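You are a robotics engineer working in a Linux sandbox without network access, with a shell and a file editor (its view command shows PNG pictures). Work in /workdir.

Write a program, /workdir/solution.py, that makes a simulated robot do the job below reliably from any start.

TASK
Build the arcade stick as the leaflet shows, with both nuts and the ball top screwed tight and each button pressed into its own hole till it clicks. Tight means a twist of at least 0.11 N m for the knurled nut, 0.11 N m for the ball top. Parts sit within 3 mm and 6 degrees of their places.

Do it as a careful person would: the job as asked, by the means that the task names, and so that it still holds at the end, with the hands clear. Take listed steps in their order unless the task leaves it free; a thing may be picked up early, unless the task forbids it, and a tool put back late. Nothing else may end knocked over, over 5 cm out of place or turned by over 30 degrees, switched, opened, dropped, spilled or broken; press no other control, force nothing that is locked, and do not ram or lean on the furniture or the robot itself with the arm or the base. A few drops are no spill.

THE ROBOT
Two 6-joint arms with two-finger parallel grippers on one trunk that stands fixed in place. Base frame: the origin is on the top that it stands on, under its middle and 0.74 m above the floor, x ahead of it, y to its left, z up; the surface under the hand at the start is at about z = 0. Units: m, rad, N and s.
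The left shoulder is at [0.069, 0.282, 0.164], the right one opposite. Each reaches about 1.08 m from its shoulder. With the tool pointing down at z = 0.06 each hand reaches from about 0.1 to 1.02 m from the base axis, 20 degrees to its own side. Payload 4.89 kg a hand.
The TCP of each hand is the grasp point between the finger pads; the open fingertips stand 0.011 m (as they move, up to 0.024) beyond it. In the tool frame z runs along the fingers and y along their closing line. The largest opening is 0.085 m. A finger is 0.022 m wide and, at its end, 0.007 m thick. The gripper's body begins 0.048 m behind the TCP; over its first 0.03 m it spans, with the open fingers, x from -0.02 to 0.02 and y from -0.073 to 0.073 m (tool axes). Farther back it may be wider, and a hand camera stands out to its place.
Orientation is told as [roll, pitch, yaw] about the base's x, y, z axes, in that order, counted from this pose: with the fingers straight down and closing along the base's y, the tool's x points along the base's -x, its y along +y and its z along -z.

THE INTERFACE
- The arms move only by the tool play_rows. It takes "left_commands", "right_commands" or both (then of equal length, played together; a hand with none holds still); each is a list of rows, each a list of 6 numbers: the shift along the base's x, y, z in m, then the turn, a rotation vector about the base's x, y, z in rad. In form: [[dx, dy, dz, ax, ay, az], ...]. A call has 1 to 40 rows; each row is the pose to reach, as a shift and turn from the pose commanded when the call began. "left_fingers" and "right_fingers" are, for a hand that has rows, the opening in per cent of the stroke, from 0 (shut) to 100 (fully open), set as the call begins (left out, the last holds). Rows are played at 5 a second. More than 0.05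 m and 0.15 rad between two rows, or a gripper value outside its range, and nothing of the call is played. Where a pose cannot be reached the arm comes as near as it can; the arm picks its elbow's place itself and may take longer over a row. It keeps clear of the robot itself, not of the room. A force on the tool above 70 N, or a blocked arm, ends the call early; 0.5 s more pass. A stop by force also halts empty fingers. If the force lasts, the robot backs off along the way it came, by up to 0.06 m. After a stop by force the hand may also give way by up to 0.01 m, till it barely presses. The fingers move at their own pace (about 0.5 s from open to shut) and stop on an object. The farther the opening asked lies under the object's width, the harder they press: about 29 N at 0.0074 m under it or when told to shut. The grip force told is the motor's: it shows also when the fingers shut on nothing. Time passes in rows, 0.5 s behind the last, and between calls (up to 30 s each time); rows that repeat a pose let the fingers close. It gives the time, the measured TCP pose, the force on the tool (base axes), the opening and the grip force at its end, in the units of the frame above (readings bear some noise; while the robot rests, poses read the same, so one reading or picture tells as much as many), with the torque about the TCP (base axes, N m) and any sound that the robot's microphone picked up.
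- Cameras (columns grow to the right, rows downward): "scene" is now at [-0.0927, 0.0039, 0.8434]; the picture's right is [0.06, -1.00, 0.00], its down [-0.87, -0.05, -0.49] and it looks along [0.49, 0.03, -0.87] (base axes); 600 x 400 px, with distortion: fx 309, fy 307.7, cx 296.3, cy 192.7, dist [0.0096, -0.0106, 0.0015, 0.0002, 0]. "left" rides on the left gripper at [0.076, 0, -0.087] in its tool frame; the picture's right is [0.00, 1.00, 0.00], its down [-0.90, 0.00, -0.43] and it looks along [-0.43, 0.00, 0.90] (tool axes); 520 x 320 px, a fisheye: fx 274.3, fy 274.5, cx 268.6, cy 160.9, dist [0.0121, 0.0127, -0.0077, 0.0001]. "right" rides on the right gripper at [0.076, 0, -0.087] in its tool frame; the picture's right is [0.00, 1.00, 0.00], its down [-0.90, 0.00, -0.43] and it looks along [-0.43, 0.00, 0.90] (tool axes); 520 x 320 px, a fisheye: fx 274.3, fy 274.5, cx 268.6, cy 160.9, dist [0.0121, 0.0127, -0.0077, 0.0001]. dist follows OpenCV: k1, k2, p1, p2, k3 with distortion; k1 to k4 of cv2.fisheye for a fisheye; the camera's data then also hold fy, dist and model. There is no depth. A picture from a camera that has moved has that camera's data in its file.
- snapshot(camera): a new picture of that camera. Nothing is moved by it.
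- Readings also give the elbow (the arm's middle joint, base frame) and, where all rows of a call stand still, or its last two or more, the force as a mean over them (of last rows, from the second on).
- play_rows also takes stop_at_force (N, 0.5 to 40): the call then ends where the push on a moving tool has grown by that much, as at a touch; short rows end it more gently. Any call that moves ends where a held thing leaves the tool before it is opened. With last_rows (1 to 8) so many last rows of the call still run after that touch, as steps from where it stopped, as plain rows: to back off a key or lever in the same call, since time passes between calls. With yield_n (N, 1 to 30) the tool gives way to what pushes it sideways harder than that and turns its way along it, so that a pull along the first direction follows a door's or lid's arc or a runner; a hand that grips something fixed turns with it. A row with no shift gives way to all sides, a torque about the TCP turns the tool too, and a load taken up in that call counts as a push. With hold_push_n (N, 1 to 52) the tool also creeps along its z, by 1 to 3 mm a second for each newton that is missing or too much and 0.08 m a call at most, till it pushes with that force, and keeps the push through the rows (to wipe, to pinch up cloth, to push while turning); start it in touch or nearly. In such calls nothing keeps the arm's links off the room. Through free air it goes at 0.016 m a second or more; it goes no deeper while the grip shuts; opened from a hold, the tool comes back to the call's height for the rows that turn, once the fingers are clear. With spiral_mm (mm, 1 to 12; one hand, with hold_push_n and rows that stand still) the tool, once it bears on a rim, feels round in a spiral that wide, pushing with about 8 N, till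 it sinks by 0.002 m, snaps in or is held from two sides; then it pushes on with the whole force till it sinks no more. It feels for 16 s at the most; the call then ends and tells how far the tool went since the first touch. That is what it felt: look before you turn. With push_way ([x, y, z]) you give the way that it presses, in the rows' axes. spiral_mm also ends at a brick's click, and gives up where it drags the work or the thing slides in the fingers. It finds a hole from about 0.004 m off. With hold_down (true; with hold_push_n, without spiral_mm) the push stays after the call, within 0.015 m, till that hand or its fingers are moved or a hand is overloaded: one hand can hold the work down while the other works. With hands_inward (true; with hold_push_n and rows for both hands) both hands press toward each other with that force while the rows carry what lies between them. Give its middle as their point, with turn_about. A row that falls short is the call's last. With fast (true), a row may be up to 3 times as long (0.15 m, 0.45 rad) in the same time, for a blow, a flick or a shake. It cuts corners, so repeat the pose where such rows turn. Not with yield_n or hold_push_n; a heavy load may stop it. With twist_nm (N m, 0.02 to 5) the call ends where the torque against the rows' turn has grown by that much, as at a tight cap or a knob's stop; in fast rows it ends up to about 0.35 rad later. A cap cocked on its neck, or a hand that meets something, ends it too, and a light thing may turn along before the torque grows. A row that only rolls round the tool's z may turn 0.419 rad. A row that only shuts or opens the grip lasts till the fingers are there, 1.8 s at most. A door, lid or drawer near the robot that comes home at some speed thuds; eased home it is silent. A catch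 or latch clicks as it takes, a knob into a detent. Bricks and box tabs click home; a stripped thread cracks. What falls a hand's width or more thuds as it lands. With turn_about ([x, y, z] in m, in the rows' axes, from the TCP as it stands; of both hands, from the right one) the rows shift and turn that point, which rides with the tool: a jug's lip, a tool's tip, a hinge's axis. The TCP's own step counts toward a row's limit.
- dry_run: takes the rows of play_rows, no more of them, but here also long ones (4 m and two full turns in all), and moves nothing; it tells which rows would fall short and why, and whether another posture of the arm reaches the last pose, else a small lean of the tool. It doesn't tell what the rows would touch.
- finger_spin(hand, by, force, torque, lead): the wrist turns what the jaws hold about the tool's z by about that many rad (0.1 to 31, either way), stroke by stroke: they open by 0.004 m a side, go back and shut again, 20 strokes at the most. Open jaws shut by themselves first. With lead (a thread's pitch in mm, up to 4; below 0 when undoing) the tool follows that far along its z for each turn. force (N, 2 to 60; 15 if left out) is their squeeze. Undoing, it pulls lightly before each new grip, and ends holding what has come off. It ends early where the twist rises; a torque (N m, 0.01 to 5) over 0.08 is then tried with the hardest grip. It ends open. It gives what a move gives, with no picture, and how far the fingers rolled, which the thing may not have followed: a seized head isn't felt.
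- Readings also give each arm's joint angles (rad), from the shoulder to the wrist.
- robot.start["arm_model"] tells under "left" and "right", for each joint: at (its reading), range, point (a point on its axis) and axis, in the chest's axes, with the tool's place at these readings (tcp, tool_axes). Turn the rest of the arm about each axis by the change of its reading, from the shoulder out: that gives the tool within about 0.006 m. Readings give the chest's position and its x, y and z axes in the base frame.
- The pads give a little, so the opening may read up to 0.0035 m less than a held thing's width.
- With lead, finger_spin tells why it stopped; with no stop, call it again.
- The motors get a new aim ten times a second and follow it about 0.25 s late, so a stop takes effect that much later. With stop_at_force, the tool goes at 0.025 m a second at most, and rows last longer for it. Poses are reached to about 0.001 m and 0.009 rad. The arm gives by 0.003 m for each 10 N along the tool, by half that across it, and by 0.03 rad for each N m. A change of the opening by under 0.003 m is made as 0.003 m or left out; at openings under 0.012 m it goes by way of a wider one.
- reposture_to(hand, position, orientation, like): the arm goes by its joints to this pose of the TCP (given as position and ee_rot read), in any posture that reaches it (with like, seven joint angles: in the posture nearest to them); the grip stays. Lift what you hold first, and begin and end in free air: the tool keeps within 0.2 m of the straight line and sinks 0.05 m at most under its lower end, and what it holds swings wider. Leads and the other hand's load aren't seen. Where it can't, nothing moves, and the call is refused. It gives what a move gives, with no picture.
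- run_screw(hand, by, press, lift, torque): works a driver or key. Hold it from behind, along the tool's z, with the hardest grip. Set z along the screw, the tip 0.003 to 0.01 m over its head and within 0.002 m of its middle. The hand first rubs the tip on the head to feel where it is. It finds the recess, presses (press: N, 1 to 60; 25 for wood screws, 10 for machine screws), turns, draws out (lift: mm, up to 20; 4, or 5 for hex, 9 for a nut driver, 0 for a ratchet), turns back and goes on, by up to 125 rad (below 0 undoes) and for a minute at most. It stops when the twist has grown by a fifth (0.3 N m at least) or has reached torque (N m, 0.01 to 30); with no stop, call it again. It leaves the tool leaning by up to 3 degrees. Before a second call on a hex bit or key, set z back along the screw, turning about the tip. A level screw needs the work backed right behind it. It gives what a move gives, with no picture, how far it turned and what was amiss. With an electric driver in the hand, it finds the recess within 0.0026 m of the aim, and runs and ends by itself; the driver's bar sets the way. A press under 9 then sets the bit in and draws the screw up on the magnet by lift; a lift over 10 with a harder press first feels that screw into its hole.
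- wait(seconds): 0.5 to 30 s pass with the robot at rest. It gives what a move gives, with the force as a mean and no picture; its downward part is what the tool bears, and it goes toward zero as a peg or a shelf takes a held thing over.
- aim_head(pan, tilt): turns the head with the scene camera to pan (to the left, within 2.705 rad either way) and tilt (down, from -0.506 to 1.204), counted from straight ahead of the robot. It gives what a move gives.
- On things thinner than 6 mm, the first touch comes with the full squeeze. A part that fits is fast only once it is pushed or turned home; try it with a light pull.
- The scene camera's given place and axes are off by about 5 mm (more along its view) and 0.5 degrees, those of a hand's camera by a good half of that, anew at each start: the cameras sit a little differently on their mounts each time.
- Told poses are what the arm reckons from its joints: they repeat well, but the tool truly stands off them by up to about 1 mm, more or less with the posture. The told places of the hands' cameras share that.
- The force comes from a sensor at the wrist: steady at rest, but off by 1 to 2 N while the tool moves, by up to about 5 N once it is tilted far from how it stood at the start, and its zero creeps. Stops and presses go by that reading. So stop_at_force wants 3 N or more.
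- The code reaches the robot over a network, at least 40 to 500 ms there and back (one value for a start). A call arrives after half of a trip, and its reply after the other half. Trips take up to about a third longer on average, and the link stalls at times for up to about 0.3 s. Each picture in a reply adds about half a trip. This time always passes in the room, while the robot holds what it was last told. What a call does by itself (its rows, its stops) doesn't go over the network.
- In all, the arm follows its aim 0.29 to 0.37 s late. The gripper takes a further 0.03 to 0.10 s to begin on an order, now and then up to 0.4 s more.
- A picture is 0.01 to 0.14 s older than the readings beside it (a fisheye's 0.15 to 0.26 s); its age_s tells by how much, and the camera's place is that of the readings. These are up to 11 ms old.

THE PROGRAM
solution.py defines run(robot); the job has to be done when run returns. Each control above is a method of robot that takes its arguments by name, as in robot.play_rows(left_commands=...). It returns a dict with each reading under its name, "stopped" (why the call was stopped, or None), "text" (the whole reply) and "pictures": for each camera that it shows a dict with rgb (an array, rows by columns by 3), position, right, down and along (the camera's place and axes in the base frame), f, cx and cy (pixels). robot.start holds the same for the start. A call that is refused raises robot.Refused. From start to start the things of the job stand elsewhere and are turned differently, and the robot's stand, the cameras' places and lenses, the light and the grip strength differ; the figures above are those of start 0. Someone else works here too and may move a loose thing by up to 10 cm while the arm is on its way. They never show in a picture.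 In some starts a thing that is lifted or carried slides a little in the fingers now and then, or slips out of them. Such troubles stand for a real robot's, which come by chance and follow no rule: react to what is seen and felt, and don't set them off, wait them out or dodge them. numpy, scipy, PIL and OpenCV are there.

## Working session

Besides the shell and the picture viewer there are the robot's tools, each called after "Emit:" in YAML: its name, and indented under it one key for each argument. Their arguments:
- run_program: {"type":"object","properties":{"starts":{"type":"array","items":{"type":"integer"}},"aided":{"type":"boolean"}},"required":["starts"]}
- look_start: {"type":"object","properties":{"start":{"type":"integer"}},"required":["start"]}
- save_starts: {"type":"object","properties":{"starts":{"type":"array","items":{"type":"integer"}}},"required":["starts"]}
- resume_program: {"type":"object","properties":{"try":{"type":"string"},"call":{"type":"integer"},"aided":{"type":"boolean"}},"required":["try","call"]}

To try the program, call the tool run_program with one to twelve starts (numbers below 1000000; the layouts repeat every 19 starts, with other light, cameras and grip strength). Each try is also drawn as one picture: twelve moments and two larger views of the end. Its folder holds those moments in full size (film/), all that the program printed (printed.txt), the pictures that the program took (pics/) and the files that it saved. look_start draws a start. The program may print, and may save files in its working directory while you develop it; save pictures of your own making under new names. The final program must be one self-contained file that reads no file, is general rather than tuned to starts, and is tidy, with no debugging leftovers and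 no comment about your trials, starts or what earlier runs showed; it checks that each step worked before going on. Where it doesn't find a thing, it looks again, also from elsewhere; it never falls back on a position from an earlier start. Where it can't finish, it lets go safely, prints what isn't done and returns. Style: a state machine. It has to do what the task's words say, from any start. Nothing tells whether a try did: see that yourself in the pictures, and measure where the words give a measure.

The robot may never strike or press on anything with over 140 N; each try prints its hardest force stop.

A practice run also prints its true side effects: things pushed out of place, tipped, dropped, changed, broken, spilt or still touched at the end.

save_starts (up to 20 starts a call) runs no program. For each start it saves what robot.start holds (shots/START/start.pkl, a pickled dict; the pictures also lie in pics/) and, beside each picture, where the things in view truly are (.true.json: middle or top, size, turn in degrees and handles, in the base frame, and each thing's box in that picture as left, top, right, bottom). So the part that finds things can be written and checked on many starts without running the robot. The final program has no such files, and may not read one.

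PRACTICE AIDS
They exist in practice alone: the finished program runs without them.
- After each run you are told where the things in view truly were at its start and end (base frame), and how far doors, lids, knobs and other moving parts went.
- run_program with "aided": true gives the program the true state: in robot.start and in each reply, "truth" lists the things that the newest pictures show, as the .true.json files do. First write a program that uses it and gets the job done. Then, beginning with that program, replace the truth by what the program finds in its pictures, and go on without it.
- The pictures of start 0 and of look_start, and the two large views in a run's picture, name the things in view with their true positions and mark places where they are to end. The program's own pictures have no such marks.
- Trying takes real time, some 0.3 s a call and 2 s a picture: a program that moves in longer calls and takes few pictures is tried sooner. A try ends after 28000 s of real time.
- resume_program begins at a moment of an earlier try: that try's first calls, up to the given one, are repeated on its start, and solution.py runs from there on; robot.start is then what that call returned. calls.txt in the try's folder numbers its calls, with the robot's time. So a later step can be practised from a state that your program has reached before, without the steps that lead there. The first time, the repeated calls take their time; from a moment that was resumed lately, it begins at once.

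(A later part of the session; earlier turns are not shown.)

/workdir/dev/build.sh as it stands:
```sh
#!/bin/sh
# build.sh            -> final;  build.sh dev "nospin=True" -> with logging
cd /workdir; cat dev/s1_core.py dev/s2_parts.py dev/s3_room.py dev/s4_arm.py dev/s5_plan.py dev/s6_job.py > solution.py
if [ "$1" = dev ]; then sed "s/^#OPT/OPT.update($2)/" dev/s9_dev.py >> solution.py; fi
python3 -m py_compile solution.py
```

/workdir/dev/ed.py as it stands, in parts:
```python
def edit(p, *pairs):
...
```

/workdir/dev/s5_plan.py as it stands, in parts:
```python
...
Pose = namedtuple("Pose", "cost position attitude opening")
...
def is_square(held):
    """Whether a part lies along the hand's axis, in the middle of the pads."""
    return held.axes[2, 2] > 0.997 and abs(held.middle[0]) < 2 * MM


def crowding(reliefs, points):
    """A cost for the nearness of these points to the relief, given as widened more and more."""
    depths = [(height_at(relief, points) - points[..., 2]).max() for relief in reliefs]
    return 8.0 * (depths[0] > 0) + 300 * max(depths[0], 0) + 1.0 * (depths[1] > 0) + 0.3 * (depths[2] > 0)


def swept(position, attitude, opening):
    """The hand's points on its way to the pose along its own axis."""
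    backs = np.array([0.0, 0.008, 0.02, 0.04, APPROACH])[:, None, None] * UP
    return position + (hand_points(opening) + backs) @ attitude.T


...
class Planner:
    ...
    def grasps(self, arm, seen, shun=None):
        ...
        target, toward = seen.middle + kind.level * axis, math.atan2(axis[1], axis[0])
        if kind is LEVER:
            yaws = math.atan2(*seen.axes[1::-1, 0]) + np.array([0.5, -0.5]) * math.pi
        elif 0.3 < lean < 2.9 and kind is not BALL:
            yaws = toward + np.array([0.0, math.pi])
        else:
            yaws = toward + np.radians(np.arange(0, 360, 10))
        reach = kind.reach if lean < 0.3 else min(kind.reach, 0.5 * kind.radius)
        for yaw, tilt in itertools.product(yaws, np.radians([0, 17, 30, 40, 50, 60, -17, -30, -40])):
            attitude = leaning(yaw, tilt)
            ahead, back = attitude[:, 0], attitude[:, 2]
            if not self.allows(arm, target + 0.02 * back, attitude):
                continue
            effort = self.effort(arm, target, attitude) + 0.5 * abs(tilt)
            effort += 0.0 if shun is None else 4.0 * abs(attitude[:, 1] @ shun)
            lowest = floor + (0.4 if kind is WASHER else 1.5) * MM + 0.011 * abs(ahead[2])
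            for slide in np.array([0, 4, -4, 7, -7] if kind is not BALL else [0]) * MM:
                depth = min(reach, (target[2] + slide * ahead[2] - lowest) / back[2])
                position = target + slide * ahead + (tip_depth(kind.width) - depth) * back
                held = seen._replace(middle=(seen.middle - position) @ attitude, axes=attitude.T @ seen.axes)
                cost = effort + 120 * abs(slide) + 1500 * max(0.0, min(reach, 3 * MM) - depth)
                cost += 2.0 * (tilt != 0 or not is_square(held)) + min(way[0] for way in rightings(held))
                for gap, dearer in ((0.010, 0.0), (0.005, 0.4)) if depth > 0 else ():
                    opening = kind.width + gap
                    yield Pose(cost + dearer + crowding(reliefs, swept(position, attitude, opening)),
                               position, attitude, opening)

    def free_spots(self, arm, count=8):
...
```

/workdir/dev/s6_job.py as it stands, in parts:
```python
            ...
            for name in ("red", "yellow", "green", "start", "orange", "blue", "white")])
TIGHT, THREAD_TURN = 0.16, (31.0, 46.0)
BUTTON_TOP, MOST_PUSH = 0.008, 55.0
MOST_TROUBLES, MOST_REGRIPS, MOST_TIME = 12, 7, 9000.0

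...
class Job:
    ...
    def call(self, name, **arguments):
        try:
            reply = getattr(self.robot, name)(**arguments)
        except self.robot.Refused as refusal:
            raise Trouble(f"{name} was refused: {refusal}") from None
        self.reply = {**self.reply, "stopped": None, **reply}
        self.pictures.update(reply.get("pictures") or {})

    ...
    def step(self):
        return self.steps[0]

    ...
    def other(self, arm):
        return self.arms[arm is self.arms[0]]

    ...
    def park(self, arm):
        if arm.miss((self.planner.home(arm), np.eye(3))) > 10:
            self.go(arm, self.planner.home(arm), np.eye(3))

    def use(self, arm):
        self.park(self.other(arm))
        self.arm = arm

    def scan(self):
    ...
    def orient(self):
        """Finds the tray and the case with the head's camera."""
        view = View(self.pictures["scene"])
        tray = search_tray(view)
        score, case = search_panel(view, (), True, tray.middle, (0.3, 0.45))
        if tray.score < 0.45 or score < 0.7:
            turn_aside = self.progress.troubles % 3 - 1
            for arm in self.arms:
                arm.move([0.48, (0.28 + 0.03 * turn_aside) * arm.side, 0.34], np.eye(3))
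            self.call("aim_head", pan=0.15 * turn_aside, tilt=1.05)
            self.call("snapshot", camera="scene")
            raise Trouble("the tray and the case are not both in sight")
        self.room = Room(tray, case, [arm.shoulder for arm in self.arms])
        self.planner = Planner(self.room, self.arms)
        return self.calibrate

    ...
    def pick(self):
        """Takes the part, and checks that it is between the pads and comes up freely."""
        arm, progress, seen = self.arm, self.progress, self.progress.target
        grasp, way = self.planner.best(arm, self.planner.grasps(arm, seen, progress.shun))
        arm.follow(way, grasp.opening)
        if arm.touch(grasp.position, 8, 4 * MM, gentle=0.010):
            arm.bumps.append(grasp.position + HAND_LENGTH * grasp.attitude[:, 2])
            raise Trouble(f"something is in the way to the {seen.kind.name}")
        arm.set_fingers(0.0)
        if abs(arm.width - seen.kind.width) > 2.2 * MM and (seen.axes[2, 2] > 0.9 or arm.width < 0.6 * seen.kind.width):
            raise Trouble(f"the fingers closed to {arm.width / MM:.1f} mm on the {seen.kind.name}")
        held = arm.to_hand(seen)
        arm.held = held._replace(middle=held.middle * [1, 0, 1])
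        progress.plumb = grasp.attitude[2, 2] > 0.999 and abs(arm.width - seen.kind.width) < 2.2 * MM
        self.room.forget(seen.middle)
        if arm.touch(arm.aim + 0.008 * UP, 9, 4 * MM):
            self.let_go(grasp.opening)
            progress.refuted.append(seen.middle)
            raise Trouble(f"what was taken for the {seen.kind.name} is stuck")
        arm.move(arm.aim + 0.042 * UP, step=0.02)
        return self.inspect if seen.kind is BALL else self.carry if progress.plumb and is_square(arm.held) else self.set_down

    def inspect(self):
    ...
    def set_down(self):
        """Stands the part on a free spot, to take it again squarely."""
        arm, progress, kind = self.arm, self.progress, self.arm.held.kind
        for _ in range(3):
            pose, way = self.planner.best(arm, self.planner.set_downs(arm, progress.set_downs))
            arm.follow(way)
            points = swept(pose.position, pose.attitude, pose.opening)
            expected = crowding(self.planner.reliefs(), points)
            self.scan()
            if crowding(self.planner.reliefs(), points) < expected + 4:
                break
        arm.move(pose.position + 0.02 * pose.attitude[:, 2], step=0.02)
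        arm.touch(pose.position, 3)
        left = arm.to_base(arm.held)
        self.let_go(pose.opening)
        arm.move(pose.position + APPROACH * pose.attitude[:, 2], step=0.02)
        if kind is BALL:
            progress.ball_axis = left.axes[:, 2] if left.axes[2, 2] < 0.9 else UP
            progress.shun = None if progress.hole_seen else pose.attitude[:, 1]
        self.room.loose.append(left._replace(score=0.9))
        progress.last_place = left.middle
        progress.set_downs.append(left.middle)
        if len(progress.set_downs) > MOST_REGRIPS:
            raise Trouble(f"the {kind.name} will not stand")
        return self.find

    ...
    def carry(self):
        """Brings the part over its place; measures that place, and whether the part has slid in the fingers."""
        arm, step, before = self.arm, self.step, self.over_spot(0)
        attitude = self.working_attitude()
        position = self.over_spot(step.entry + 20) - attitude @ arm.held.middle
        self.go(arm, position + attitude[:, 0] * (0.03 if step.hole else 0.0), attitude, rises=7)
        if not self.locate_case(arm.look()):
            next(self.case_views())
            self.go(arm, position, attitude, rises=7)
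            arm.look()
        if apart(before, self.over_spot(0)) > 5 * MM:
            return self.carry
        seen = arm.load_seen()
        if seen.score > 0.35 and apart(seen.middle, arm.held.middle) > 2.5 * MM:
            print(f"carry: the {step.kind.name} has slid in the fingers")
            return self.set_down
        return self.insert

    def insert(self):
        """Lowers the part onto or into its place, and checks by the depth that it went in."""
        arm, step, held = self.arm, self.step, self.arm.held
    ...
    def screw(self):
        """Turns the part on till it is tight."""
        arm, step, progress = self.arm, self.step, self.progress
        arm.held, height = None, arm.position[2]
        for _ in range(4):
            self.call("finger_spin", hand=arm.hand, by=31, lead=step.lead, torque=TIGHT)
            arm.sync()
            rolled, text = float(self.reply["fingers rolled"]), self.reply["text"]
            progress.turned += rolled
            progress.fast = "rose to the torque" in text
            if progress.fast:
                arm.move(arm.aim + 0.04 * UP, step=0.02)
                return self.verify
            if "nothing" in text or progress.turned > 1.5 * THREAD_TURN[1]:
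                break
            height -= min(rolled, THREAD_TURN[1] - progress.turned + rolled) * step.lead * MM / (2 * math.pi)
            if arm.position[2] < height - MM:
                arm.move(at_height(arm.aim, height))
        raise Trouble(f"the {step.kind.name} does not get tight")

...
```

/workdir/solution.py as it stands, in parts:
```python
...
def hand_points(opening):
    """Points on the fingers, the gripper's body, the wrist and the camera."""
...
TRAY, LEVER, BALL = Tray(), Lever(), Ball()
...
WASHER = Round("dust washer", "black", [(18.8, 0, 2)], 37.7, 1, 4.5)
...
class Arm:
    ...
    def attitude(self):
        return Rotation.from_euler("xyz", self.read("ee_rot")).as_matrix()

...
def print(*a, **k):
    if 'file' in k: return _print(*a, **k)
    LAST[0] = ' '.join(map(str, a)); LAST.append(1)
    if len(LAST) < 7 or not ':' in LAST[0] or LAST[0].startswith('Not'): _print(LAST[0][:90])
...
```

```bash
cd /workdir; cat dev/s2_parts.py dev/s9_dev.py dev/ed.py dev/lg.sh dev/pv.py
```

```text
# ---------------------------------------------------------------- parts and how they look

Sighting = namedtuple("Sighting", "kind middle axes score")

# Per colour: the mix of red, green and blue in which its edges are sought, and its hues (degrees).
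COLOURS = {"red": ((1, -0.5, -0.5), (-14, 9)), "orange": ((1, -0.2, -0.8), (11, 32)),
           "yellow": ((0.5, 0.5, -1), (36, 64)), "brass": ((0.6, 0.4, -1), (28, 64)),
           "green": ((-0.7, 1, -0.3), (105, 158)), "teal": ((-1, 0.5, 0.5), (163, 198)),
           "blue": ((-0.6, -0.4, 1), (208, 245)), "white": ((0.2, 0.2, 0.6), None),
           "black": ((-0.33, -0.33, -0.33), None), "grey": ((0.33, 0.33, 0.33), None)}


def tint(rgb, colour):
    """How much each pixel is of this colour: 0 to 1 for a hue, a logarithm for black and white."""
    mix, hues = COLOURS[colour]
    if hues is None:
        return np.sign(mix[0]) * np.log(rgb @ np.abs(mix) + 15)
    hue, saturation, value = cv2.split(cv2.cvtColor(rgb, cv2.COLOR_RGB2HSV))
    within = (hues[1] - hues[0]) / 2 - np.abs(wrap(hue - sum(hues) / 2, 360))
    return np.clip(within / 4 + 0.5, 0, 1) * np.clip((saturation * value / (value + 12) - 0.28) / 0.15, 0, 1)


def loop_outline(view, points, order, keep=True, count=48):
    """Evenly spread points of a closed line, with their outward normals in the picture."""
    pixels, following = view.pixels(points), np.roll(order, -1)
    sides = pixels[following] - pixels[order]
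    lengths = np.linalg.norm(sides, axis=1) * keep + 1e-9
    marks = (np.arange(count) + 0.5) / count * lengths.sum()
    side = np.searchsorted(lengths.cumsum(), marks)
    share = ((lengths.cumsum()[side] - marks) / lengths[side])[:, None]
    normals = unit(sides[side, ::-1] * [1, -1])
    normals *= np.sign(((pixels[order[side]] - pixels.mean(0)) * normals).sum())
    return points[order[side]] * share + points[following[side]] * (1 - share), normals


def rectangle(half_x, half_y, z):
    """Points along a rectangle, and for each whether the side that begins there is clear of the corners."""
    corners = np.array([[half_x, half_y, z], [-half_x, half_y, z], [-half_x, -half_y, z], [half_x, -half_y, z]])
    points = np.vstack([np.linspace(a + 0.006 * unit(b - a), b - 0.006 * unit(b - a), 16)
                        for a, b in zip(corners, np.roll(corners, -1, 0))])
    return points, np.arange(64) % 16 < 15


class Round:
    """A kind of round part. In mm: its cylinders (radius, from, to) over its foot, its width between the
    pads, the level at which they hold it, how far the fingertips reach past that, and the radius of a bore
    that shows dark. `tilts` are those, in degrees, at which it rests when it has toppled."""

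    span = 0.014

    def __init__(self, name, colour, steps, width, level, reach, tilts=(), bore=0):
        steps = np.array(steps) * MM
        self.name, self.colour, self.tilts, self.bore = name, colour, np.radians(tilts), bore * MM
        self.radius, self.foot = steps[:, 0].max(), steps[:, 2].max() / 2
        self.width, self.level, self.reach = width * MM, level * MM - self.foot, reach * MM
        self.points = np.vstack([circle(step[0], z - self.foot) for step in steps for z in step[1:]])
        self.steps = np.arange(len(self.points)) // 80
        self.blocks = [self.points]

    def rest(self, axis):
        """How high the middle lies over the floor."""
        return -(self.points @ upright_axes(axis)[2]).min()

    def outline(self, view, middle, axes):
        """Points on the edges that the view should show, their normals and the sense of each edge."""
        points = middle + self.points @ axes.T
        order = cv2.convexHull(view.pixels(points).astype(np.float32), returnPoints=False)[:, 0]
        loops = [loop_outline(view, points, order, self.steps[order] == self.steps[np.roll(order, -1)])]
        facing = unit(view.eye - middle) @ axes[:, 2]
        if self.bore and abs(facing) > 0.5:
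            mouth = circle(self.bore, math.copysign(self.foot, facing))
            loops.append(loop_outline(view, middle + mouth @ axes.T, np.arange(40), count=20))
        points, normals = (np.vstack(part) for part in zip(*loops))
        return points, normals, np.where(np.arange(len(points)) < 48, 1.0, -1.0)


class Ball(Round):
    """The ball top; it stands on a small flat around its threaded hole."""

    def __init__(self):
        super().__init__("ball top", "red", [(17.3, 0, 30.4)], 34.2, 15.2, 10)
        self.points = np.vstack([circle(self.radius * math.cos(a), self.radius * math.sin(a))
                                 for a in np.linspace(-1.5, 1.5, 21)])
        self.steps, self.blocks = np.zeros(len(self.points)), [self.points]

    def rest(self, axis):
        return self.foot if axis[2] > 0.9 else 17 * MM


class Lever:
    """The lever unit; its middle is that of its plate's top, and the plate's holes lie along its y."""

    name, colour, half = "lever unit", "grey", np.array([0.028, 0.050])
    span, radius, foot, tip, width, level, reach = 0.045, 0.030, 0.032, 0.0415, 0.0088, 0.015, 0.012
    points = np.vstack([rectangle(*half, 0.0)[0], rectangle(0.022, 0.022, -foot)[0]])
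    blocks, tilts = [points, circle(0.0045, tip)], ()

    def rest(self, axis):
        return self.foot

    def outline(self, view, middle, axes):
        points, keep = rectangle(*self.half, 0.0)
        loops = [loop_outline(view, middle + points @ axes.T, np.arange(64), keep)]
        for reach in (-STUD_REACH, STUD_REACH):
            points = middle + (circle(3 * MM, 0.0) + [0.0, reach, 0.0]) @ axes.T
            loops.append(loop_outline(view, points, np.arange(40), count=12))
        return (*(np.vstack(part) for part in zip(*loops)), np.r_[np.zeros(48), -np.ones(24)])


class Tray:
    """The tray, seen by the inner edge of its dark rim; its long side lies along its y."""

    colour, half, floor, rim, rim_width = "grey", np.array([0.150, 0.360]), 0.0052, 0.0115, 0.0045
    pedestal = np.array([0.010, 0.300, 0.017])
    pegs = ((0.010, 0.300, 0.011, 0.017), (0.010, 0.300, 0.006, 0.022),
            (-0.070, 0.305, 0.004, 0.018), (0.094, 0.300, 0.007, 0.018))

    def outline(self, view, middle, axes):
        inner = self.half - self.rim_width
        points, keep = rectangle(*inner, self.floor)
        eye = (view.eye - middle) @ axes
        points[((np.abs(points[:, :2]) >= inner) & (eye[:2] / points[:, :2] > 1)).any(1), 2] = self.rim
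        points, normals = loop_outline(view, middle + points @ axes.T, np.arange(64), keep, 160)
        return points, normals, np.ones(160)


TRAY, LEVER, BALL = Tray(), Lever(), Ball()
NUT = Round("knurled nut", "brass", [(4.7, 0, 5), (7.5, 5, 12.3)], 15.8, 8.5, 5.5, (55, 90, 180), 2.1)
COVER = Round("shaft cover", "black", [(6.1, 0, 30.4)], 12.7, 22, 5, (90,))
WASHER = Round("dust washer", "black", [(18.8, 0, 2)], 37.7, 1, 4.5)
BUTTONS = {name: Round(f"{name} button", name, [(13.5, 0, 20.3), (16.6, 20.3, 22.2), (12.4, 22.2, 26)],
                       33.1, 21, 4, (81, 180)) for name in HOLES if name != "start"}
BUTTONS["start"] = Round("start button", "black", [(10.8, 0, 20.2), (13.5, 20.2, 22.2), (9.5, 22.2, 26)],
                         27.1, 21, 4, (82, 180))


def freedom(shift, twist=(0, 0, 0), axes=np.eye(3)):
    """The moves that a fit may make: rows of shift (mm) and twist (degrees) along the given axes."""
    moves = np.kron(np.eye(2), axes.T) * np.r_[np.array(shift) * MM, np.radians(twist)][:, None]
    return moves[moves.any(1)]


def find_edges(view, colour, pixels, normals, signs, span):
    """How far along each normal the edge lies and how clear it is. Sign 0 takes an edge of either sense."""
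    offsets = np.arange(-span - 3.5, span + 3.6, 0.5)
    along = normals[:, ::-1] * [0.6, -0.6]
    lines = pixels[:, None] + offsets[None, :, None] * normals[:, None]
    rgb = sum(sample(view.rgb, lines + k * along[:, None]) for k in (-1, 0, 1)) / 3
    profile = rgb @ np.array(COLOURS[colour][0])
    fall = profile[:, :-4] - profile[:, 4:]
    fall = np.where(signs[:, None] == 0, 2.5 * np.abs(fall), signs[:, None] * fall)
    best = 5 + np.argmax(fall[:, 5:-5] * (1 - 0.4 * (offsets[7:-7] / span) ** 2), 1)
    rows = np.arange(len(best))
    inner, before, peak, after, outer = (fall[rows, best + k] for k in (-5, -1, 0, 1, 5))
    fine = np.clip(0.25 * (before - after) / np.minimum(before - 2 * peak + after, -1e-6), -0.5, 0.5)
    contrast = (peak - np.maximum(inner + outer, 0) / 2) / (rgb[rows, best + 2].max(1) + 20)
    return offsets[best + 2] + fine, np.clip((contrast - 0.04) / 0.10, 0, 1)


def fit(kind, views, middle, axes, moves, spans=(5, 3, 2, 2)):
    """Moves a part's outline onto the edges in the views. The score is the share of it that agrees."""
    total = np.zeros(len(moves))
    for span in spans:
        slopes, misses, weights, shown = [], [], [], []
        for view in views:
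            points, normals, signs = kind.outline(view, middle, axes)
            pixels = view.pixels(points)
            miss, clear = find_edges(view, kind.colour, pixels, normals, signs, span)
            slope = ((view.pixels(points[:, None] + 1e-5 * np.eye(3)) - pixels[:, None]) * normals[:, None]).sum(2) / 1e-5
            slopes.append(np.hstack([slope, np.cross(points - middle, slope)]) @ moves.T)
            shown.append(view.shows(pixels))
            misses.append(miss)
            weights.append(clear * shown[-1])
        slopes, misses, weights, shown = (np.concatenate(part) for part in (slopes, misses, weights, shown))
        step = np.zeros(len(moves))
        for _ in range(5):
            pull = slopes.T * weights / (1 + ((misses - slopes @ step) / (0.3 * span)) ** 2)
            step = np.linalg.solve(pull @ slopes + np.eye(len(moves)), pull @ misses - total)
        total += step
        middle, axes = middle + (step @ moves)[:3], turn((step @ moves)[3:]) @ axes
    agreeing = weights * np.exp(-((misses - slopes @ step) / 0.9) ** 2)
    return Sighting(kind, middle, axes, agreeing.sum() / max(shown.sum(), 0.7 * len(shown)))


def blobs(image, sigma):
    """The strength of round bright spots of about this size (pixels); ridges and edges give none."""
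    smooth = cv2.GaussianBlur(image.astype(np.float32), (0, 0), sigma)
    xx, yy, xy = (cv2.Sobel(smooth, cv2.CV_32F, *order) / 4 for order in ((2, 0), (0, 2), (1, 1)))
    return -sigma ** 2 * ((xx + yy) / 2 + np.hypot((xx - yy) / 2, xy))


def peaks(image, reach, least, count):
    """Rows and columns of the highest local maxima."""
    rows, columns = np.nonzero((image > least) & (image >= cv2.dilate(image, np.ones((2 * reach + 1,) * 2))))
    best = np.argsort(-image[rows, columns])[:count]
    return list(zip(rows[best], columns[best]))


def search_tray(view):
    """The tray's pose in a far view, by the dark line of its rim."""
    step = 3 * MM
    flat, points, _ = view.plan_view(view.grey(), [0.4, 0.0, TRAY.rim], (0.45, 0.7), step)
    lines = np.minimum(cv2.morphologyEx(np.log(flat + 15), cv2.MORPH_BLACKHAT, np.ones((7, 7))), 0.5)
    best = (-1.0, None, None)
    for yaw in np.radians(np.arange(-15, 15.1, 1.0)):
        corners = (TRAY.half - TRAY.rim_width / 2) * [[1, 1], [-1, 1], [-1, -1], [1, -1]] @ yawed(yaw)[:2, :2].T
        pattern = np.zeros((171, 281), np.float32)
        cv2.polylines(pattern, [(corners[:, ::-1] / step + [140, 85]).round().astype(np.int32)], True, 1.0)
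        score = cv2.matchTemplate(cv2.blur(lines, (2, 2), anchor=(0, 0)), pattern / pattern.sum(), cv2.TM_CCORR)
        row, column = np.unravel_index(score.argmax(), score.shape)
        if score[row, column] > best[0]:
            best = (score[row, column], at_height(points[row + 85, column + 140], 0.0), yawed(yaw))
    return fit(TRAY, [view], best[1], best[2], freedom((5, 5, 0), (0, 0, 2)), (2, 2))


def ball_hole(view, middle):
    """The direction from the ball's middle to its threaded hole, if this view shows it, and how clearly."""
    toward = unit(view.eye - middle)
    grid = np.arange(-40, 41) * math.radians(2.0)
    turns = np.stack(np.broadcast_arrays(grid[:, None], grid[None, :], 0.0), -1).reshape(-1, 3)
    frames = upright_axes(toward) @ turn(turns[np.linalg.norm(turns, axis=1) < 1.2])

    def redness(radius):
        ring = unit(circle(radius, 17 * MM, 12))
        pixels = view.pixels(middle + 17 * MM * np.einsum("kij,nj->kni", frames, ring))
        rgb = sample(view.rgb, pixels)
        return np.log(rgb[..., 0] + 8), tint(rgb, "red") * view.shows(pixels)

    around, red = redness(5 * MM)
    inner = np.hstack([redness(1 * MM)[0], redness(2.2 * MM)[0]])
    depth = (np.percentile(around, 25, axis=1) - inner.mean(1)) * (red.mean(1) > 0.6)
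    best = depth > depth.max() - 0.1 * abs(depth.max()) - 1e-9
    best &= angle_between(frames[:, :, 2], frames[depth.argmax(), :, 2]) < 0.2
    return unit(frames[best, :, 2].mean(0)), float(depth.max())


# ---- dev logging
import pickle, time, traceback
np.set_printoptions(precision=1, suppress=True, linewidth=200)
OPT = dict(nospin=False, stop=None, first=0, drop={})
#OPT
LAST = ['']
_print = print
def print(*a, **k):
    if 'file' in k: return _print(*a, **k)
    LAST[0] = ' '.join(map(str, a)); LAST.append(1)
    if len(LAST) < 7 or not ':' in LAST[0] or LAST[0].startswith('Not'): _print(LAST[0][:90])
class Dev(Job):
    def __init__(self, robot):
        self.log, self.state, self.dropped = [], '', set()
        self.out = open('log.txt', 'w')
        super().__init__(robot)
    def say(self, *a): print(*a, file=self.out, flush=True)
    def truth(self, seen):
        T = [t for t in self.reply.get('truth') or [] if seen.kind.name.split()[0] in t['name'].split() and ('button' in t['name']) == ('button' in seen.kind.name)]
        if not T: return None, None
        t = min(T, key=lambda t: np.linalg.norm(seen.middle - t['centre']))
        return np.array(t['centre']) - UP * (0.0043 if seen.kind is LEVER else 0.0012 if seen.kind is BALL and t['tilt'] < 10 else 0.001 if 'button' in t['name'] else 0), t
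    def show(self, seen, base=None):
        m, t = self.truth(base or seen)
        return '%s %s ax %s s%.2f' % (seen.kind.name, seen.middle / MM, np.round(seen.axes[:, 2] * 100).astype(int), seen.score) + ('' if t is None else ' err %s tilt %s' % (((base or seen).middle - m) / MM, t['tilt']))
    def call(self, name, **kw):
        super().call(name, **kw)
        extra = [x for x in self.reply['text'].split('\n') if x and not x.startswith(('left', 'right', 'chest', 'head', 'time', 'stops so', 'truth'))]
        if name == 'finger_spin': extra = ['%s rolled %s' % ([e[:60] for e in extra if 'stopped' in e or 'heard' in e], self.reply['fingers rolled'])]
        text = '; '.join(extra)
        for a, b in (("the force on the tool changed by as much as was asked; the commanded pose now lies on the row's line, as far along as the tool got", "touch"), ('; the commanded pose is now the measured one', ''), ('stopped in ', ''), (' tool went since the first touch', ''), ('it sank and bears again, or is held from two sides', 'sank/held')): text = text.replace(a, b)
        if extra and name != 'snapshot':
            h = self.arm.hand
            self.say('   ', text[:200], 'z %.1f w %.1f F' % (self.reply[h + '_position'][2] / MM, self.reply[h + '_width'] / MM), np.array(self.reply[h + '_contact_force']))
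        if name == 'snapshot' and kw['camera'] != 'scene':
            cam = kw['camera']; a = self.arms[cam == 'right']
            self.log.append(dict(tag=self.state, kind=self.steps[0].kind.name if self.steps else '', hand=cam, pic=self.pictures[cam], pos=a.position, att=a.attitude, w=a.width, mount=a.mount, truth=self.reply.get('truth'), left=len(self.steps),
                held=[(b.hand, b.position, b.attitude, b.held.middle, b.held.axes) for b in self.arms if b.held], case=self.room and self.room.case, tray=self.room and self.room.tray[1:3], t=self.reply['time']))
    def examine(self, lead):
        seen = super().examine(lead)
        if seen is None: self.say('%d p%d refuted' % (N[0], len(self.log)), self.show(lead))
        return seen
    def advance(self, state):
        self.state = n = state.__name__; pr = self.progress; tr = pr.troubles; t0 = time.process_time()
        if n == 'find' and OPT['first'] and len(self.steps) == len(STEPS): self.steps = [STEPS[i] for i in OPT['first']]
        if n == 'screw' and OPT['nospin']:
            pr.fast, pr.turned, state = True, 37, self.release
        if n == OPT['stop']: return None
        key = (n, STEPS.index(self.step) if False else [i for i, s in enumerate(STEPS) if s is self.step][0]) if self.steps else None
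        if key in OPT['drop'] and key not in self.dropped:
            self.dropped.add(key); a = self.arm; off = OPT['drop'][key]
            def drop():
                if off is not None: self.go(a, a.aim + np.array(off) * MM, a.aim_attitude, rises=5)
                held = a.held; a.set_fingers(held.kind.width + 0.006); a.move(a.aim + 0.03 * UP); a.set_fingers(0.0); raise Trouble('TEST DROP at %s' % (a.position / MM))
            state = drop
        nxt = super().advance(state); a = self.arm; info = ''
        try:
            if pr.troubles > tr: info = 'TROUBLE ' + LAST[0].split(':', 1)[-1][:110]
            elif n == 'calibrate': info = 'mount %s case %s' % (a.mount * 1000, self.room.case * 1000)
            elif n == 'survey': info = 'tray %s ' % (self.room.tray.middle / MM) + ' '.join('%s%.2f' % (s.kind.name[:3], s.score) for s in self.room.loose)
            elif n == 'find' and nxt in (self.pick, self.judge): info = self.show(pr.target)
            elif n == 'pick': info = 'w %.1f tilt %.0f held %s' % (a.width / MM, math.degrees(angle_between(a.attitude[:, 2], UP)), a.held.middle / MM)
            elif n == 'carry': now = a.load_seen(); info = 'w %.1f dx %.1f ' % (a.width / MM, (now.middle - a.held.middle)[0] / MM) + self.show(now, a.to_base(a.held)) + ' SLID' * (nxt == self.set_down)
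            elif n == 'inspect': info = '%s ' % pr.hole_seen + self.show(a.held, a.to_base(a.held))
            elif n == 'judge' and nxt != self.next_step: info = nxt.__name__
            elif n == 'insert': info = 'z %.1f' % (a.position[2] / MM)
            elif n == 'set_down': info = 'at %s tilt %.0f' % (pr.last_place / MM, math.degrees(angle_between(a.attitude[:, 2], UP)))
            elif n == 'verify': info = nxt.__name__ + ('' if self.step.hole or not pr.target else ' ' + self.show(pr.target) + ' off %s turned %.0f' % ((pr.target.middle - self.over_spot(self.step.seat)) / MM, pr.turned))
        except Exception: info = traceback.format_exc()[-200:]
        if info or n in ('press', 'finish'): self.say('%d t%.0f p%d c%.0f %s' % (N[0], self.reply['time'], len(self.log), time.process_time() - t0, n), info)
        return nxt
N = [0]
class Counted:
    def __init__(self, robot): self._r = robot
    def __getattr__(self, k):
        v = getattr(self._r, k)
        if k in ('start', 'Refused'): return v
        def f(**kw):
            N[0] += 1; return v(**kw)
        return f
def run(robot):
    job = Dev(Counted(robot))
    try: job.run()
    finally: pickle.dump(job.log, open('data.pkl', 'wb'))
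def edit(p, *pairs):
    p='/workdir/dev/'+p; s=open(p).read()
    for a,b in pairs:
        if isinstance(a,tuple):
            i=s.index(a[0]); j=s.index(a[1],i) if a[1] else len(s); s=s[:i]+b+s[j:]
        else:
            assert a in s,(p,a); s=s.replace(a,b)
    open(p,'w').write(s)
#!/bin/sh
cut -c1-${4:-190} /workdir/runs/$1/log.txt | sed -n "${2:-1},${3:-999}p"
import sys,pickle; sys.path.insert(0,'/workdir/dev')
from vis import *
# pv.py out cols run:idx ...
ims=[]; cache={}
for a in sys.argv[3:]:
    r,i=a.split(':')
    if r not in cache: cache={r:pickle.load(open(f'/workdir/runs/{r}/data.pkl','rb'))}
    im=np.array(cache[r][int(i)-1]['pic']['rgb']).astype(np.uint8).copy(); cv2.putText(im,a,(4,14),0,0.5,(255,255,0),1); ims.append(im)
mont(ims,int(sys.argv[2]),sys.argv[1])
```

```bash
cd /workdir; cat dev/x1.py; ls runs | tail -30; for r in runs/016*; do echo == $r; grep -i -E "held|lift|OK" $r/log.txt | cut -c1-170 | head -12; done | head -90
```

```text
class X(Dev):
    """experiments"""
    def truthof(self, word):
        self.call('snapshot', camera=self.arm.hand)
        return [(t['centre'], t['yaw'], t['tilt']) for t in self.reply['truth'] if word in t['name']]
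    def carry(self):
        if MODE == 'washer' and self.step.kind is WASHER: return self.flat
        return super().carry()
    def flat(self):
        arm = self.arm; self.set_down(); hover, push = SIGN
        for rep in range(3):
            self.progress.refuted = []; arm.bumps = []
            self.find(); seen = self.progress.target
            grasp, way = self.planner.best(arm, self.planner.grasps(arm, seen))
            arm.follow(way, 0.044); att = yawed(0.27 * rep) @ grasp.attitude
            arm.settle(grasp.position + 0.01 * UP, att)
            arm.touch(grasp.position - 0.005 * UP, 3, 1.3 * MM); z0 = arm.position[2] - tip_depth(0.044); out = []
            arm.move(at_height(arm.aim, z0 + tip_depth(0.037) + 0.008))
            for close in np.arange(38.4, 34.7, -0.4) * MM:
                try:
                    arm.move(at_height(grasp.position, z0 + tip_depth(close) + hover * MM), opening=0.043, step=0.003, rest=2)
                    if push: arm.play([(arm.aim, arm.aim_attitude)] * 3, close, hold_push_n=push); arm.sync()
                    else: arm.play([(arm.aim, arm.aim_attitude)] * 2, close)
                    w, z, G, st = arm.width, arm.position[2] - z0 - tip_depth(close), arm.read('grip_force'), self.reply['stopped']
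                    if st: arm.sync()
                    arm.move(arm.aim + 0.008 * UP, step=0.002)
                except Trouble as e: st = 'T'
                c, yaw, tilt = self.truthof('washer')[0]
                out.append('%.1f:%.1f/%.1f/%.1f%s%s' % (close / MM, w / MM, z / MM, G, '!' * bool(st), ' UP%d' % (c[2] / MM) * (c[2] > 0.008)))
                if c[2] > 0.008: arm.move(at_height(arm.aim, z0 + tip_depth(close) + 0.001), step=0.002, rest=2)
            self.say('TRIAL', SIGN, 'rel yaw %.0f' % ((math.degrees(math.atan2(att[1, 0], att[0, 0])) - yaw) % 90), ' '.join(out))
            arm.set_fingers(0.05); arm.move(arm.aim + 0.05 * UP)
        return None
    def verify(self):
        step, arm = self.step, self.arm
        if MODE == 'tight' and step.lead:
            word = 'nut' if step.kind is NUT else 'ball'
            super().verify()
            pos = at_height(self.over_spot(0), self.over_spot(step.seat)[2] + step.kind.level - step.kind.reach + tip_depth(step.kind.width) + 0.001)
            self.go(arm, pos + 0.04 * UP, self.working_attitude(), step.kind.width + 0.012, rises=4); arm.touch(pos, 6, 4 * MM)
            for tq in (0.2, 0.25, 0.3, 0.36, 0.45):
                self.call('finger_spin', hand=arm.hand, by=6, lead=step.lead, torque=tq); arm.sync()
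                self.say('SPIN', tq, self.reply['fingers rolled'], self.truthof(word)[:2], self.truthof('case'))
            arm.move(arm.aim + 0.04 * UP)
            return self.next_step
        return super().verify()
def run(robot):
    global MODE, SIGN
    MODE, SIGN, OPT['first'] = TABLE[round(robot.start['left_position'][0], 3)]
    job = X(Counted(robot))
    try: job.run()
    finally: pickle.dump(job.log, open('data.pkl', 'wb'))
012_start12
012_start13
012_start14
012_start18
012_start4
012_start6
013_start10
013_start11
013_start12
013_start13
013_start14
013_start15
013_start16
013_start17
013_start18
013_start2
013_start5
013_start6
014_start0
014_start1
014_start7
014_start8
015_start0
015_start1
015_start2
015_start7
016_start0
016_start1
016_start2
016_start7
== runs/016_start0
74 t109 p21 c1 pick w 38.4 tilt 0 held [  0.1   0.  -18.7]
== runs/016_start1
74 t112 p21 c1 pick w 38.4 tilt 0 held [ -0.1   0.  -18.1]
== runs/016_start2
74 t136 p21 c1 pick w 38.5 tilt 0 held [  0.2   0.  -18.8]
== runs/016_start7
74 t131 p21 c1 pick w 38.4 tilt 0 held [ -0.2  -0.  -18.3]
```

```bash
cd /workdir; for r in runs/016*; do echo == $r; grep TRIAL $r/log.txt | cut -c1-330; done; grep -l "left the fingers\|held thing" runs/01[23]*/log.txt | while read f; do echo $f; grep -B3 "held thing" $f | cut -c1-150 | head -8; done
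```

```text
== runs/016_start0
TRIAL (0.5, 0) rel yaw 16 38.4:38.4/0.9/0.2 38.0:38.4/0.6/0.7 37.6:37.5/1.4/0.0 37.2:37.5/1.3/0.2 36.8:36.7/1.5/0.5 36.4:36.4/1.6/0.1 36.0:36.4/1.6/0.2 35.6:35.3/1.6/0.1 35.2:35.6/1.7/0.0 34.8:34.4/1.9/0.0
TRIAL (0.5, 0) rel yaw 31 38.4:38.4/0.9/0.2 38.0:38.4/0.7/0.5 37.6:37.5/1.2/0.0 37.2:37.5/1.2/0.2 36.8:36.7/1.6/0.1 36.4:36.7/1.5/0.7 36.0:36.4/1.4/0.0 35.6:31.9/2.1/1.0 35.2:35.3/2.0/0.1 34.8:35.3/1.8/0.1
TRIAL (0.5, 0) rel yaw 45 38.4:38.4/0.4/0.0 38.0:38.4/0.2/0.0 37.6:37.2/1.0/0.1 37.2:37.2/0.8/0.1 36.8:37.2/0.8/0.1 36.4:36.4/0.7/0.5 36.0:36.4/1.0/0.0 35.6:36.4/0.3/0.0 35.2:35.3/1.0/0.1 34.8:35.3/1.3/1.1
== runs/016_start1
TRIAL (0, 0) rel yaw 0 38.4:38.0/-0.3/0.1 38.0:38.0/0.4/0.0 37.6:38.0/0.2/0.1 37.2:37.2/-0.1/0.0 36.8:37.2/-0.5/0.1 36.4:36.4/0.7/0.4 36.0:36.4/0.3/0.2 35.6:36.0/0.3/0.2 35.2:35.2/0.9/0.1 34.8:35.2/1.0/0.4
TRIAL (0, 0) rel yaw 15 38.4:38.4/0.8/0.5 38.0:38.4/0.8/0.2! 37.6:38.4/0.5/0.6 37.2:37.2/1.3/0.7 36.8:37.6/1.0/0.9 36.4:36.4/1.5/0.0! 36.0:36.8/1.3/1.0 35.6:35.6/1.4/0.6 35.2:35.6/1.6/0.5 34.8:35.2/1.4/0.3
TRIAL (0, 0) rel yaw 46 38.4:38.8/-0.2/0.0 38.0:37.6/-0.0/0.1 37.6:37.6/0.1/0.0 37.2:37.6/-0.1/0.0 36.8:37.2/0.2/0.6 UP14 36.4:36.8/0.2/0.3 36.0:36.8/-0.1/0.6 UP14 35.6:36.8/0.2/1.8 35.2:35.6/1.8/1.6 34.8:35.6/1.7/1.7
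== runs/016_start2
TRIAL (0, 2) rel yaw 0 38.4:38.1/-0.1/0.1 38.0:38.1/-0.0/0.1 37.6:38.1/-0.2/0.0 37.2:37.2/-0.1/0.3 36.8:37.2/-0.3/0.0 36.4:36.1/0.5/0.0 36.0:36.1/0.6/0.4 35.6:36.3/0.5/0.8 35.2:35.2/1.6/0.2 34.8:35.6/1.9/0.0
TRIAL (0, 2) rel yaw 15 38.4:38.5/1.0/0.0 38.0:38.5/1.2/0.1 37.6:37.6/1.7/0.0 37.2:37.6/1.8/0.0 36.8:37.2/1.7/0.2 36.4:36.3/2.0/0.1 36.0:36.3/1.8/0.0 35.6:35.2/2.0/0.0 35.2:38.5/1.4/0.6! 34.8:35.2/2.1/0.2
TRIAL (0, 2) rel yaw 45 38.4:38.5/0.2/0.7 38.0:38.1/0.1/0.5 37.6:37.2/0.1/0.5 UP14 37.2:37.2/0.1/0.0 36.8:37.2/0.8/0.7 36.4:36.3/1.0/0.2 36.0:36.3/1.2/0.2 35.6:35.6/1.7/0.6 35.2:35.6/1.3/1.0 34.8:34.8/1.8/0.2
== runs/016_start7
TRIAL (0, 5) rel yaw 4 38.4:38.4/0.0/0.6 38.0:38.4/-0.4/0.1 37.6:37.8/-0.2/1.2 UP13 37.2:37.8/-0.4/0.6 UP13 36.8:36.8/0.9/0.3 36.4:36.8/1.3/0.0 36.0:36.8/0.8/0.3 35.6:35.5/1.3/0.2 35.2:35.2/1.3/0.0 34.8:35.2/1.1/0.4
TRIAL (0, 5) rel yaw 19 38.4:38.4/1.3/0.8! 38.0:38.4/1.3/0.6 37.6:38.4/1.1/0.6 37.2:37.8/1.6/0.9 36.8:37.1/1.3/0.6 36.4:35.8/1.8/0.0! 36.0:36.5/1.7/0.4 35.6:35.5/1.7/0.0 35.2:35.2/1.9/0.4 34.8:38.7/0.8/0.2!
TRIAL (0, 5) rel yaw 36 38.4:38.4/-2.7/0.2 38.0:38.7/-2.2/0.9 37.6:38.1/-2.2/1.3 37.2:38.1/-2.0/1.3 36.8:37.1/-1.6/1.8 36.4:36.8/-1.4/0.8 36.0:37.1/-1.6/1.1 35.6:35.8/-1.3/1.0 35.2:35.5/-1.3/0.6 34.8:34.9/-1.2/0.5
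runs/012_start18/log.txt
114 t328 p30 verify knurled nut [271.3 -37.3  61.6] ax [  0   0 100] s0.88 err [ 0.3 -0.3 -0.4] tilt 0 off [-0.1  0.5]
121 t336 p32 find knurled nut [200.8 101.   11.4] ax [  0   0 100] s0.86 err [-0.2  0.  -0.6] tilt 0
128 t348 p34 pick w 15.7 tilt 0 held [ -0.4   0.  -21.5] look [ -0.3   0.  -21.5] s0.48 near [ 0.2 -0.2] s0.64
    play_rows stopped in row 14 (left hand): the held thing left the tool; the commanded pose is now the measured one z 109.3 w 0.0 F [ 0.3 -0.2  0.2]
130 t351 p34 carry TROUBLE carry: the left arm stopped short (stopped in row 14 (left hand): the held thing left the tool; the commanded 
runs/012_start4/log.txt
115 t351 p30 verify knurled nut [419.9 -45.5  61.6] ax [  0   0 100] s0.69 err [ 0.9  0.5 -0.4] tilt 0 off [-0.   0.5]
122 t362 p32 find knurled nut [233.3 126.5  11.4] ax [  0   0 100] s0.70 err [ 0.3  0.5 -0.6] tilt 0
129 t376 p34 pick w 16.3 tilt 30 held [  3.    0.  -23.7] look [  3.9   0.  -23.7] s0.59 near [ 0.7 -0.1] s0.97
    play_rows stopped in row 7 (left hand): the held thing left the tool; the commanded pose is now the measured one z 85.1 w 0.0 F [ 0.3  2.1 -2. ]
131 t379 p34 set_down TROUBLE set_down: the left arm stopped short (stopped in row 7 (left hand): the held thing left the tool; the commande
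runs/013_start12/log.txt
151 t366 p35 c1 set_down at [343.  207.7  11.1] tilt 17
161 t376 p38 c6 find knurled nut [342.6 207.9  11.4] ax [  0   0 100] s0.78 err [-0.4 -0.1 -0.6] tilt 0
167 t389 p38 c1 pick w 15.2 tilt 0 held [  0.2   0.  -21.7]
    row 7 (left hand): the held thing left the tool z 109.8 w 0.0 F [ 0.   0.5 -0.9]
169 t391 p38 c0 carry TROUBLE  the left arm stopped short (stopped in row 7 (left hand): the held thing left the tool; the commanded pose is
runs/013_start18/log.txt
80 t134 p22 c0 insert z 83.3
85 t140 p23 c0 verify next_step lever unit [311.6 -38.5  55.5] ax [  0   0 100] s0.61 err [-0.4 -0.5  0.8] tilt 0 off [ 0.1 -0.3  0. ] turned 0
95 t152 p26 c5 find knurled nut [190.9 161.9  11.4] ax [  0   0 100] s0.82 err [-0.1 -0.1 -0.6] tilt 0
    row 4 (left hand): the held thing left the tool z 83.5 w 0.0 F [-0.1 -0.6 -0.5]
101 t165 p26 c1 pick TROUBLE  the left arm stopped short (stopped in row 4 (left hand): the held thing left the tool; the commanded pose is
```

```bash
cd /workdir; grep -h -A4 "carry.*washer" runs/013*/log.txt | grep -v "find\|verify" | cut -c1-170 | head -50
```

```text
221 t629 p46 c0 carry w 36.4 dx 0.1 dust washer [ -0.3   0.  -18.8] ax [  0   0 100] s0.82 err [ 0.2  0.3 -0.1] tilt 0
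    row 26 (left hand): touch z 78.4 w 36.4 F [0.4 0.4 0.6]
224 t638 p46 c0 insert z 78.4
--
294 t693 p55 c0 carry w 38.3 dx 0.4 dust washer [  0.6  -0.  -18.5] ax [  0   0 100] s0.49 err [ 0.4  0.  -0.2] tilt 1
    row 26 (left hand): touch z 78.3 w 38.3 F [0.8 0.5 0.2]
297 t701 p55 c0 insert z 78.3
--
302 t730 p62 c0 carry w 38.5 dx -0.2 dust washer [  0.6  -0.  -18.4] ax [  0   0 100] s0.84 err [-0.3 -0.4 -0.5] tilt 0
    row 12 (left hand): touch z 105.0 w 38.5 F [ 0.9  0.  -0.3]
    the left: [-0.0028, -0.0002, 0.0002]; row 5 (left hand): sank/held z 78.6 w 36.7 F [1.  0.6 0.5]
    row 3 (left hand): touch z 78.7 w 36.7 F [ 0.3 -0.1  0.3]
310 t753 p62 c0 insert TROUBLE  the dust washer stopped at 6.3 mm
--
243 t656 p50 c0 carry w 38.4 dx 0.3 dust washer [  0.3  -0.  -18.8] ax [  0   0 100] s0.58 err [ 0.6  0.3 -0.1] tilt 0
    row 26 (left hand): touch z 78.2 w 38.4 F [-1.2 -0.5  1.2]
248 t666 p50 c0 insert z 78.2
--
258 t665 p55 c0 carry w 36.5 dx 0.8 dust washer [  0.6  -0.  -18.6] ax [  0   0 100] s0.46 err [-0.5 -0.4 -0.9] tilt 0
    row 26 (left hand): touch z 78.0 w 36.5 F [0.2 0.4 0.4]
263 t676 p55 c0 insert z 78.0
--
258 t692 p52 c0 carry w 36.5 dx -0.0 dust washer [ -0.2  -0.  -18.7] ax [  0   0 100] s0.74 err [ 0.3 -0.2  0.2] tilt 0
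    row 26 (left hand): touch z 78.8 w 36.5 F [1.1 0.9 0.3]
263 t703 p52 c0 insert z 78.8
--
248 t668 p54 c0 carry w 36.4 dx 0.2 dust washer [ -0.5  -0.  -18.6] ax [  0   0 100] s0.71 err [-0.4  0.1 -0.4] tilt 0
    row 26 (left hand): touch z 78.4 w 36.4 F [0.  1.  0.1]
251 t677 p54 c0 insert z 78.4
--
229 t722 p47 c0 carry w 38.5 dx 0.6 dust washer [  0.4   0.  -18.7] ax [  0   0 100] s0.42 err [ 0.  -0.3  0.3] tilt 1
    row 26 (left hand): touch z 78.4 w 38.5 F [0.1 0.3 1.5]
232 t732 p47 c0 insert z 78.4
--
232 t718 p49 c0 carry w 36.3 dx 0.2 dust washer [ -0.3  -0.  -18.9] ax [  0   0 100] s0.87 err [ 0.   0.1 -0.1] tilt 0
    row 26 (left hand): touch z 78.6 w 36.3 F [-0.7  0.3  0.8]
235 t728 p49 c0 insert z 78.6
--
216 t648 p46 c0 carry w 36.4 dx 0.1 dust washer [ -0.3  -0.  -18.5] ax [  0   0 100] s0.72 err [ 0.7 -0.3 -0.1] tilt 0
    row 26 (left hand): touch z 78.6 w 36.4 F [-0.4  0.6  1.5]
219 t657 p46 c0 insert z 78.6
```

```bash
cd /workdir/dev; python3 - <<'EOF'
from ed import edit
edit('s6_job.py',
("TIGHT, THREAD_TURN = 0.16, (31.0, 46.0)\n", """# The twist (N m) asked for, the least that will do where the pads slip, and how far (rad) a thread turns.
TIGHT, LEAST_TIGHT, THREAD_TURN = 0.18, 0.14, (31.0, 46.0)
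"""),
("MOST_TROUBLES, MOST_REGRIPS, MOST_TIME = 12, 7, 9000.0", "MOST_TROUBLES, MOST_REGRIPS, MOST_TIME = 14, 10, 9000.0"),
("""            self.call("finger_spin", hand=arm.hand, by=31, lead=step.lead, torque=TIGHT)
""", """            twist = TIGHT if progress.turned < THREAD_TURN[1] - 4 else LEAST_TIGHT
            self.call("finger_spin", hand=arm.hand, by=31, lead=step.lead, torque=twist)
"""),
("""        else:
            return None
        for offset in""", """        else:
            for arm in self.arms:
                arm.bumps.clear()
            return None
        for offset in"""),
("""        return self.inspect if seen.kind is BALL else self.carry if progress.plumb and is_square(arm.held) else self.set_down
""", """        if seen.kind is BALL:
            return self.inspect
        return self.carry if seen.kind is WASHER or progress.plumb and is_square(arm.held) else self.set_down
"""),
("""            print(f"carry: the {step.kind.name} has slid in the fingers")
            return self.set_down
        return self.insert
""", """            print(f"carry: the {step.kind.name} has slid in the fingers")
            if step.kind is not WASHER:
                return self.set_down
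            arm.held = seen
        return self.insert
"""),
("""            self.park(self.other(arm))
            return self.set_down
""", """            self.park(self.other(arm))
            return self.carry if arm.held.kind is WASHER else self.set_down
"""),
('''        """Stands the part on a free spot, to take it again squarely."""''',
 '''        """Stands the part on a free spot, to take it again squarely; the washer is too thin for that."""'''),
)
edit('s5_plan.py',
("""        for yaw, tilt in itertools.product(yaws, np.radians([0, 17, 30, 40, 50, 60, -17, -30, -40])):
""", """        tilts = [0] if kind is WASHER else [0, 17, 30, 40, 50, 60, -17, -30, -40]
        for yaw, tilt in itertools.product(yaws, np.radians(tilts)):
"""),
("""                for gap, dearer in ((0.010, 0.0), (0.005, 0.4)) if depth > 0 else ():
                    opening = kind.width + gap
                    yield Pose(cost + dearer + crowding(reliefs, swept(position, attitude, opening)),
                               position, attitude, opening)
""", """                shut = position + hand_points(kind.width) @ attitude.T
                for gap, dearer in ((0.010, 0.0), (0.005, 0.4)) if depth > 0 else ():
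                    points = np.vstack([shut, *swept(position, attitude, kind.width + gap)])
                    yield Pose(cost + dearer + crowding(reliefs, points), position, attitude, kind.width + gap)
"""))
EOF
cd /workdir; dev/build.sh dev ""; grep -n "truth" solution.py | head -3; sed -n 1,30p runs/015_start7/log.txt | cut -c1-160 | head -5
```

```text
1779:    def truth(self, seen):
1780:        T = [t for t in self.reply.get('truth') or [] if seen.kind.name.split()[0] in t['name'].split() and ('button' in t['name']) == ('button' in seen.kind.name)]
1785:        m, t = self.truth(base or seen)
14 t24 p4 c3 calibrate mount [ 3.1  0.7  6.2  0.1 -4.5 -4.8] case [  370.6     0.3    53.  -1571.8]
29 t50 p9 c6 survey tray [370.7   0.9   0. ] gre0.84 ora0.89 sta0.91 yel0.91 sha0.62 sha0.57 bal0.63 blu0.91 red0.83 whi0.62 sta0.47 whi0.53
43 t74 p13 c3 calibrate mount [-0.4 -0.   1.3 -2.3 -0.3 -1.4] case [  369.8     0.2    53.  -1577.1]
58 t99 p18 c5 survey tray [369.   -0.3   0. ] gre0.84 ora0.89 sta0.81 yel0.92 sha0.31 sha0.60 bal0.63 blu0.45 red0.83 whi0.62 sta0.47 whi0.53 bal0.86 dus0.89 le
68 t113 p21 c1 find lever unit [468.8 218.2  37.2] ax [  0   0 100] s0.88 err [-0.2  0.2  0.5] tilt 0
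```

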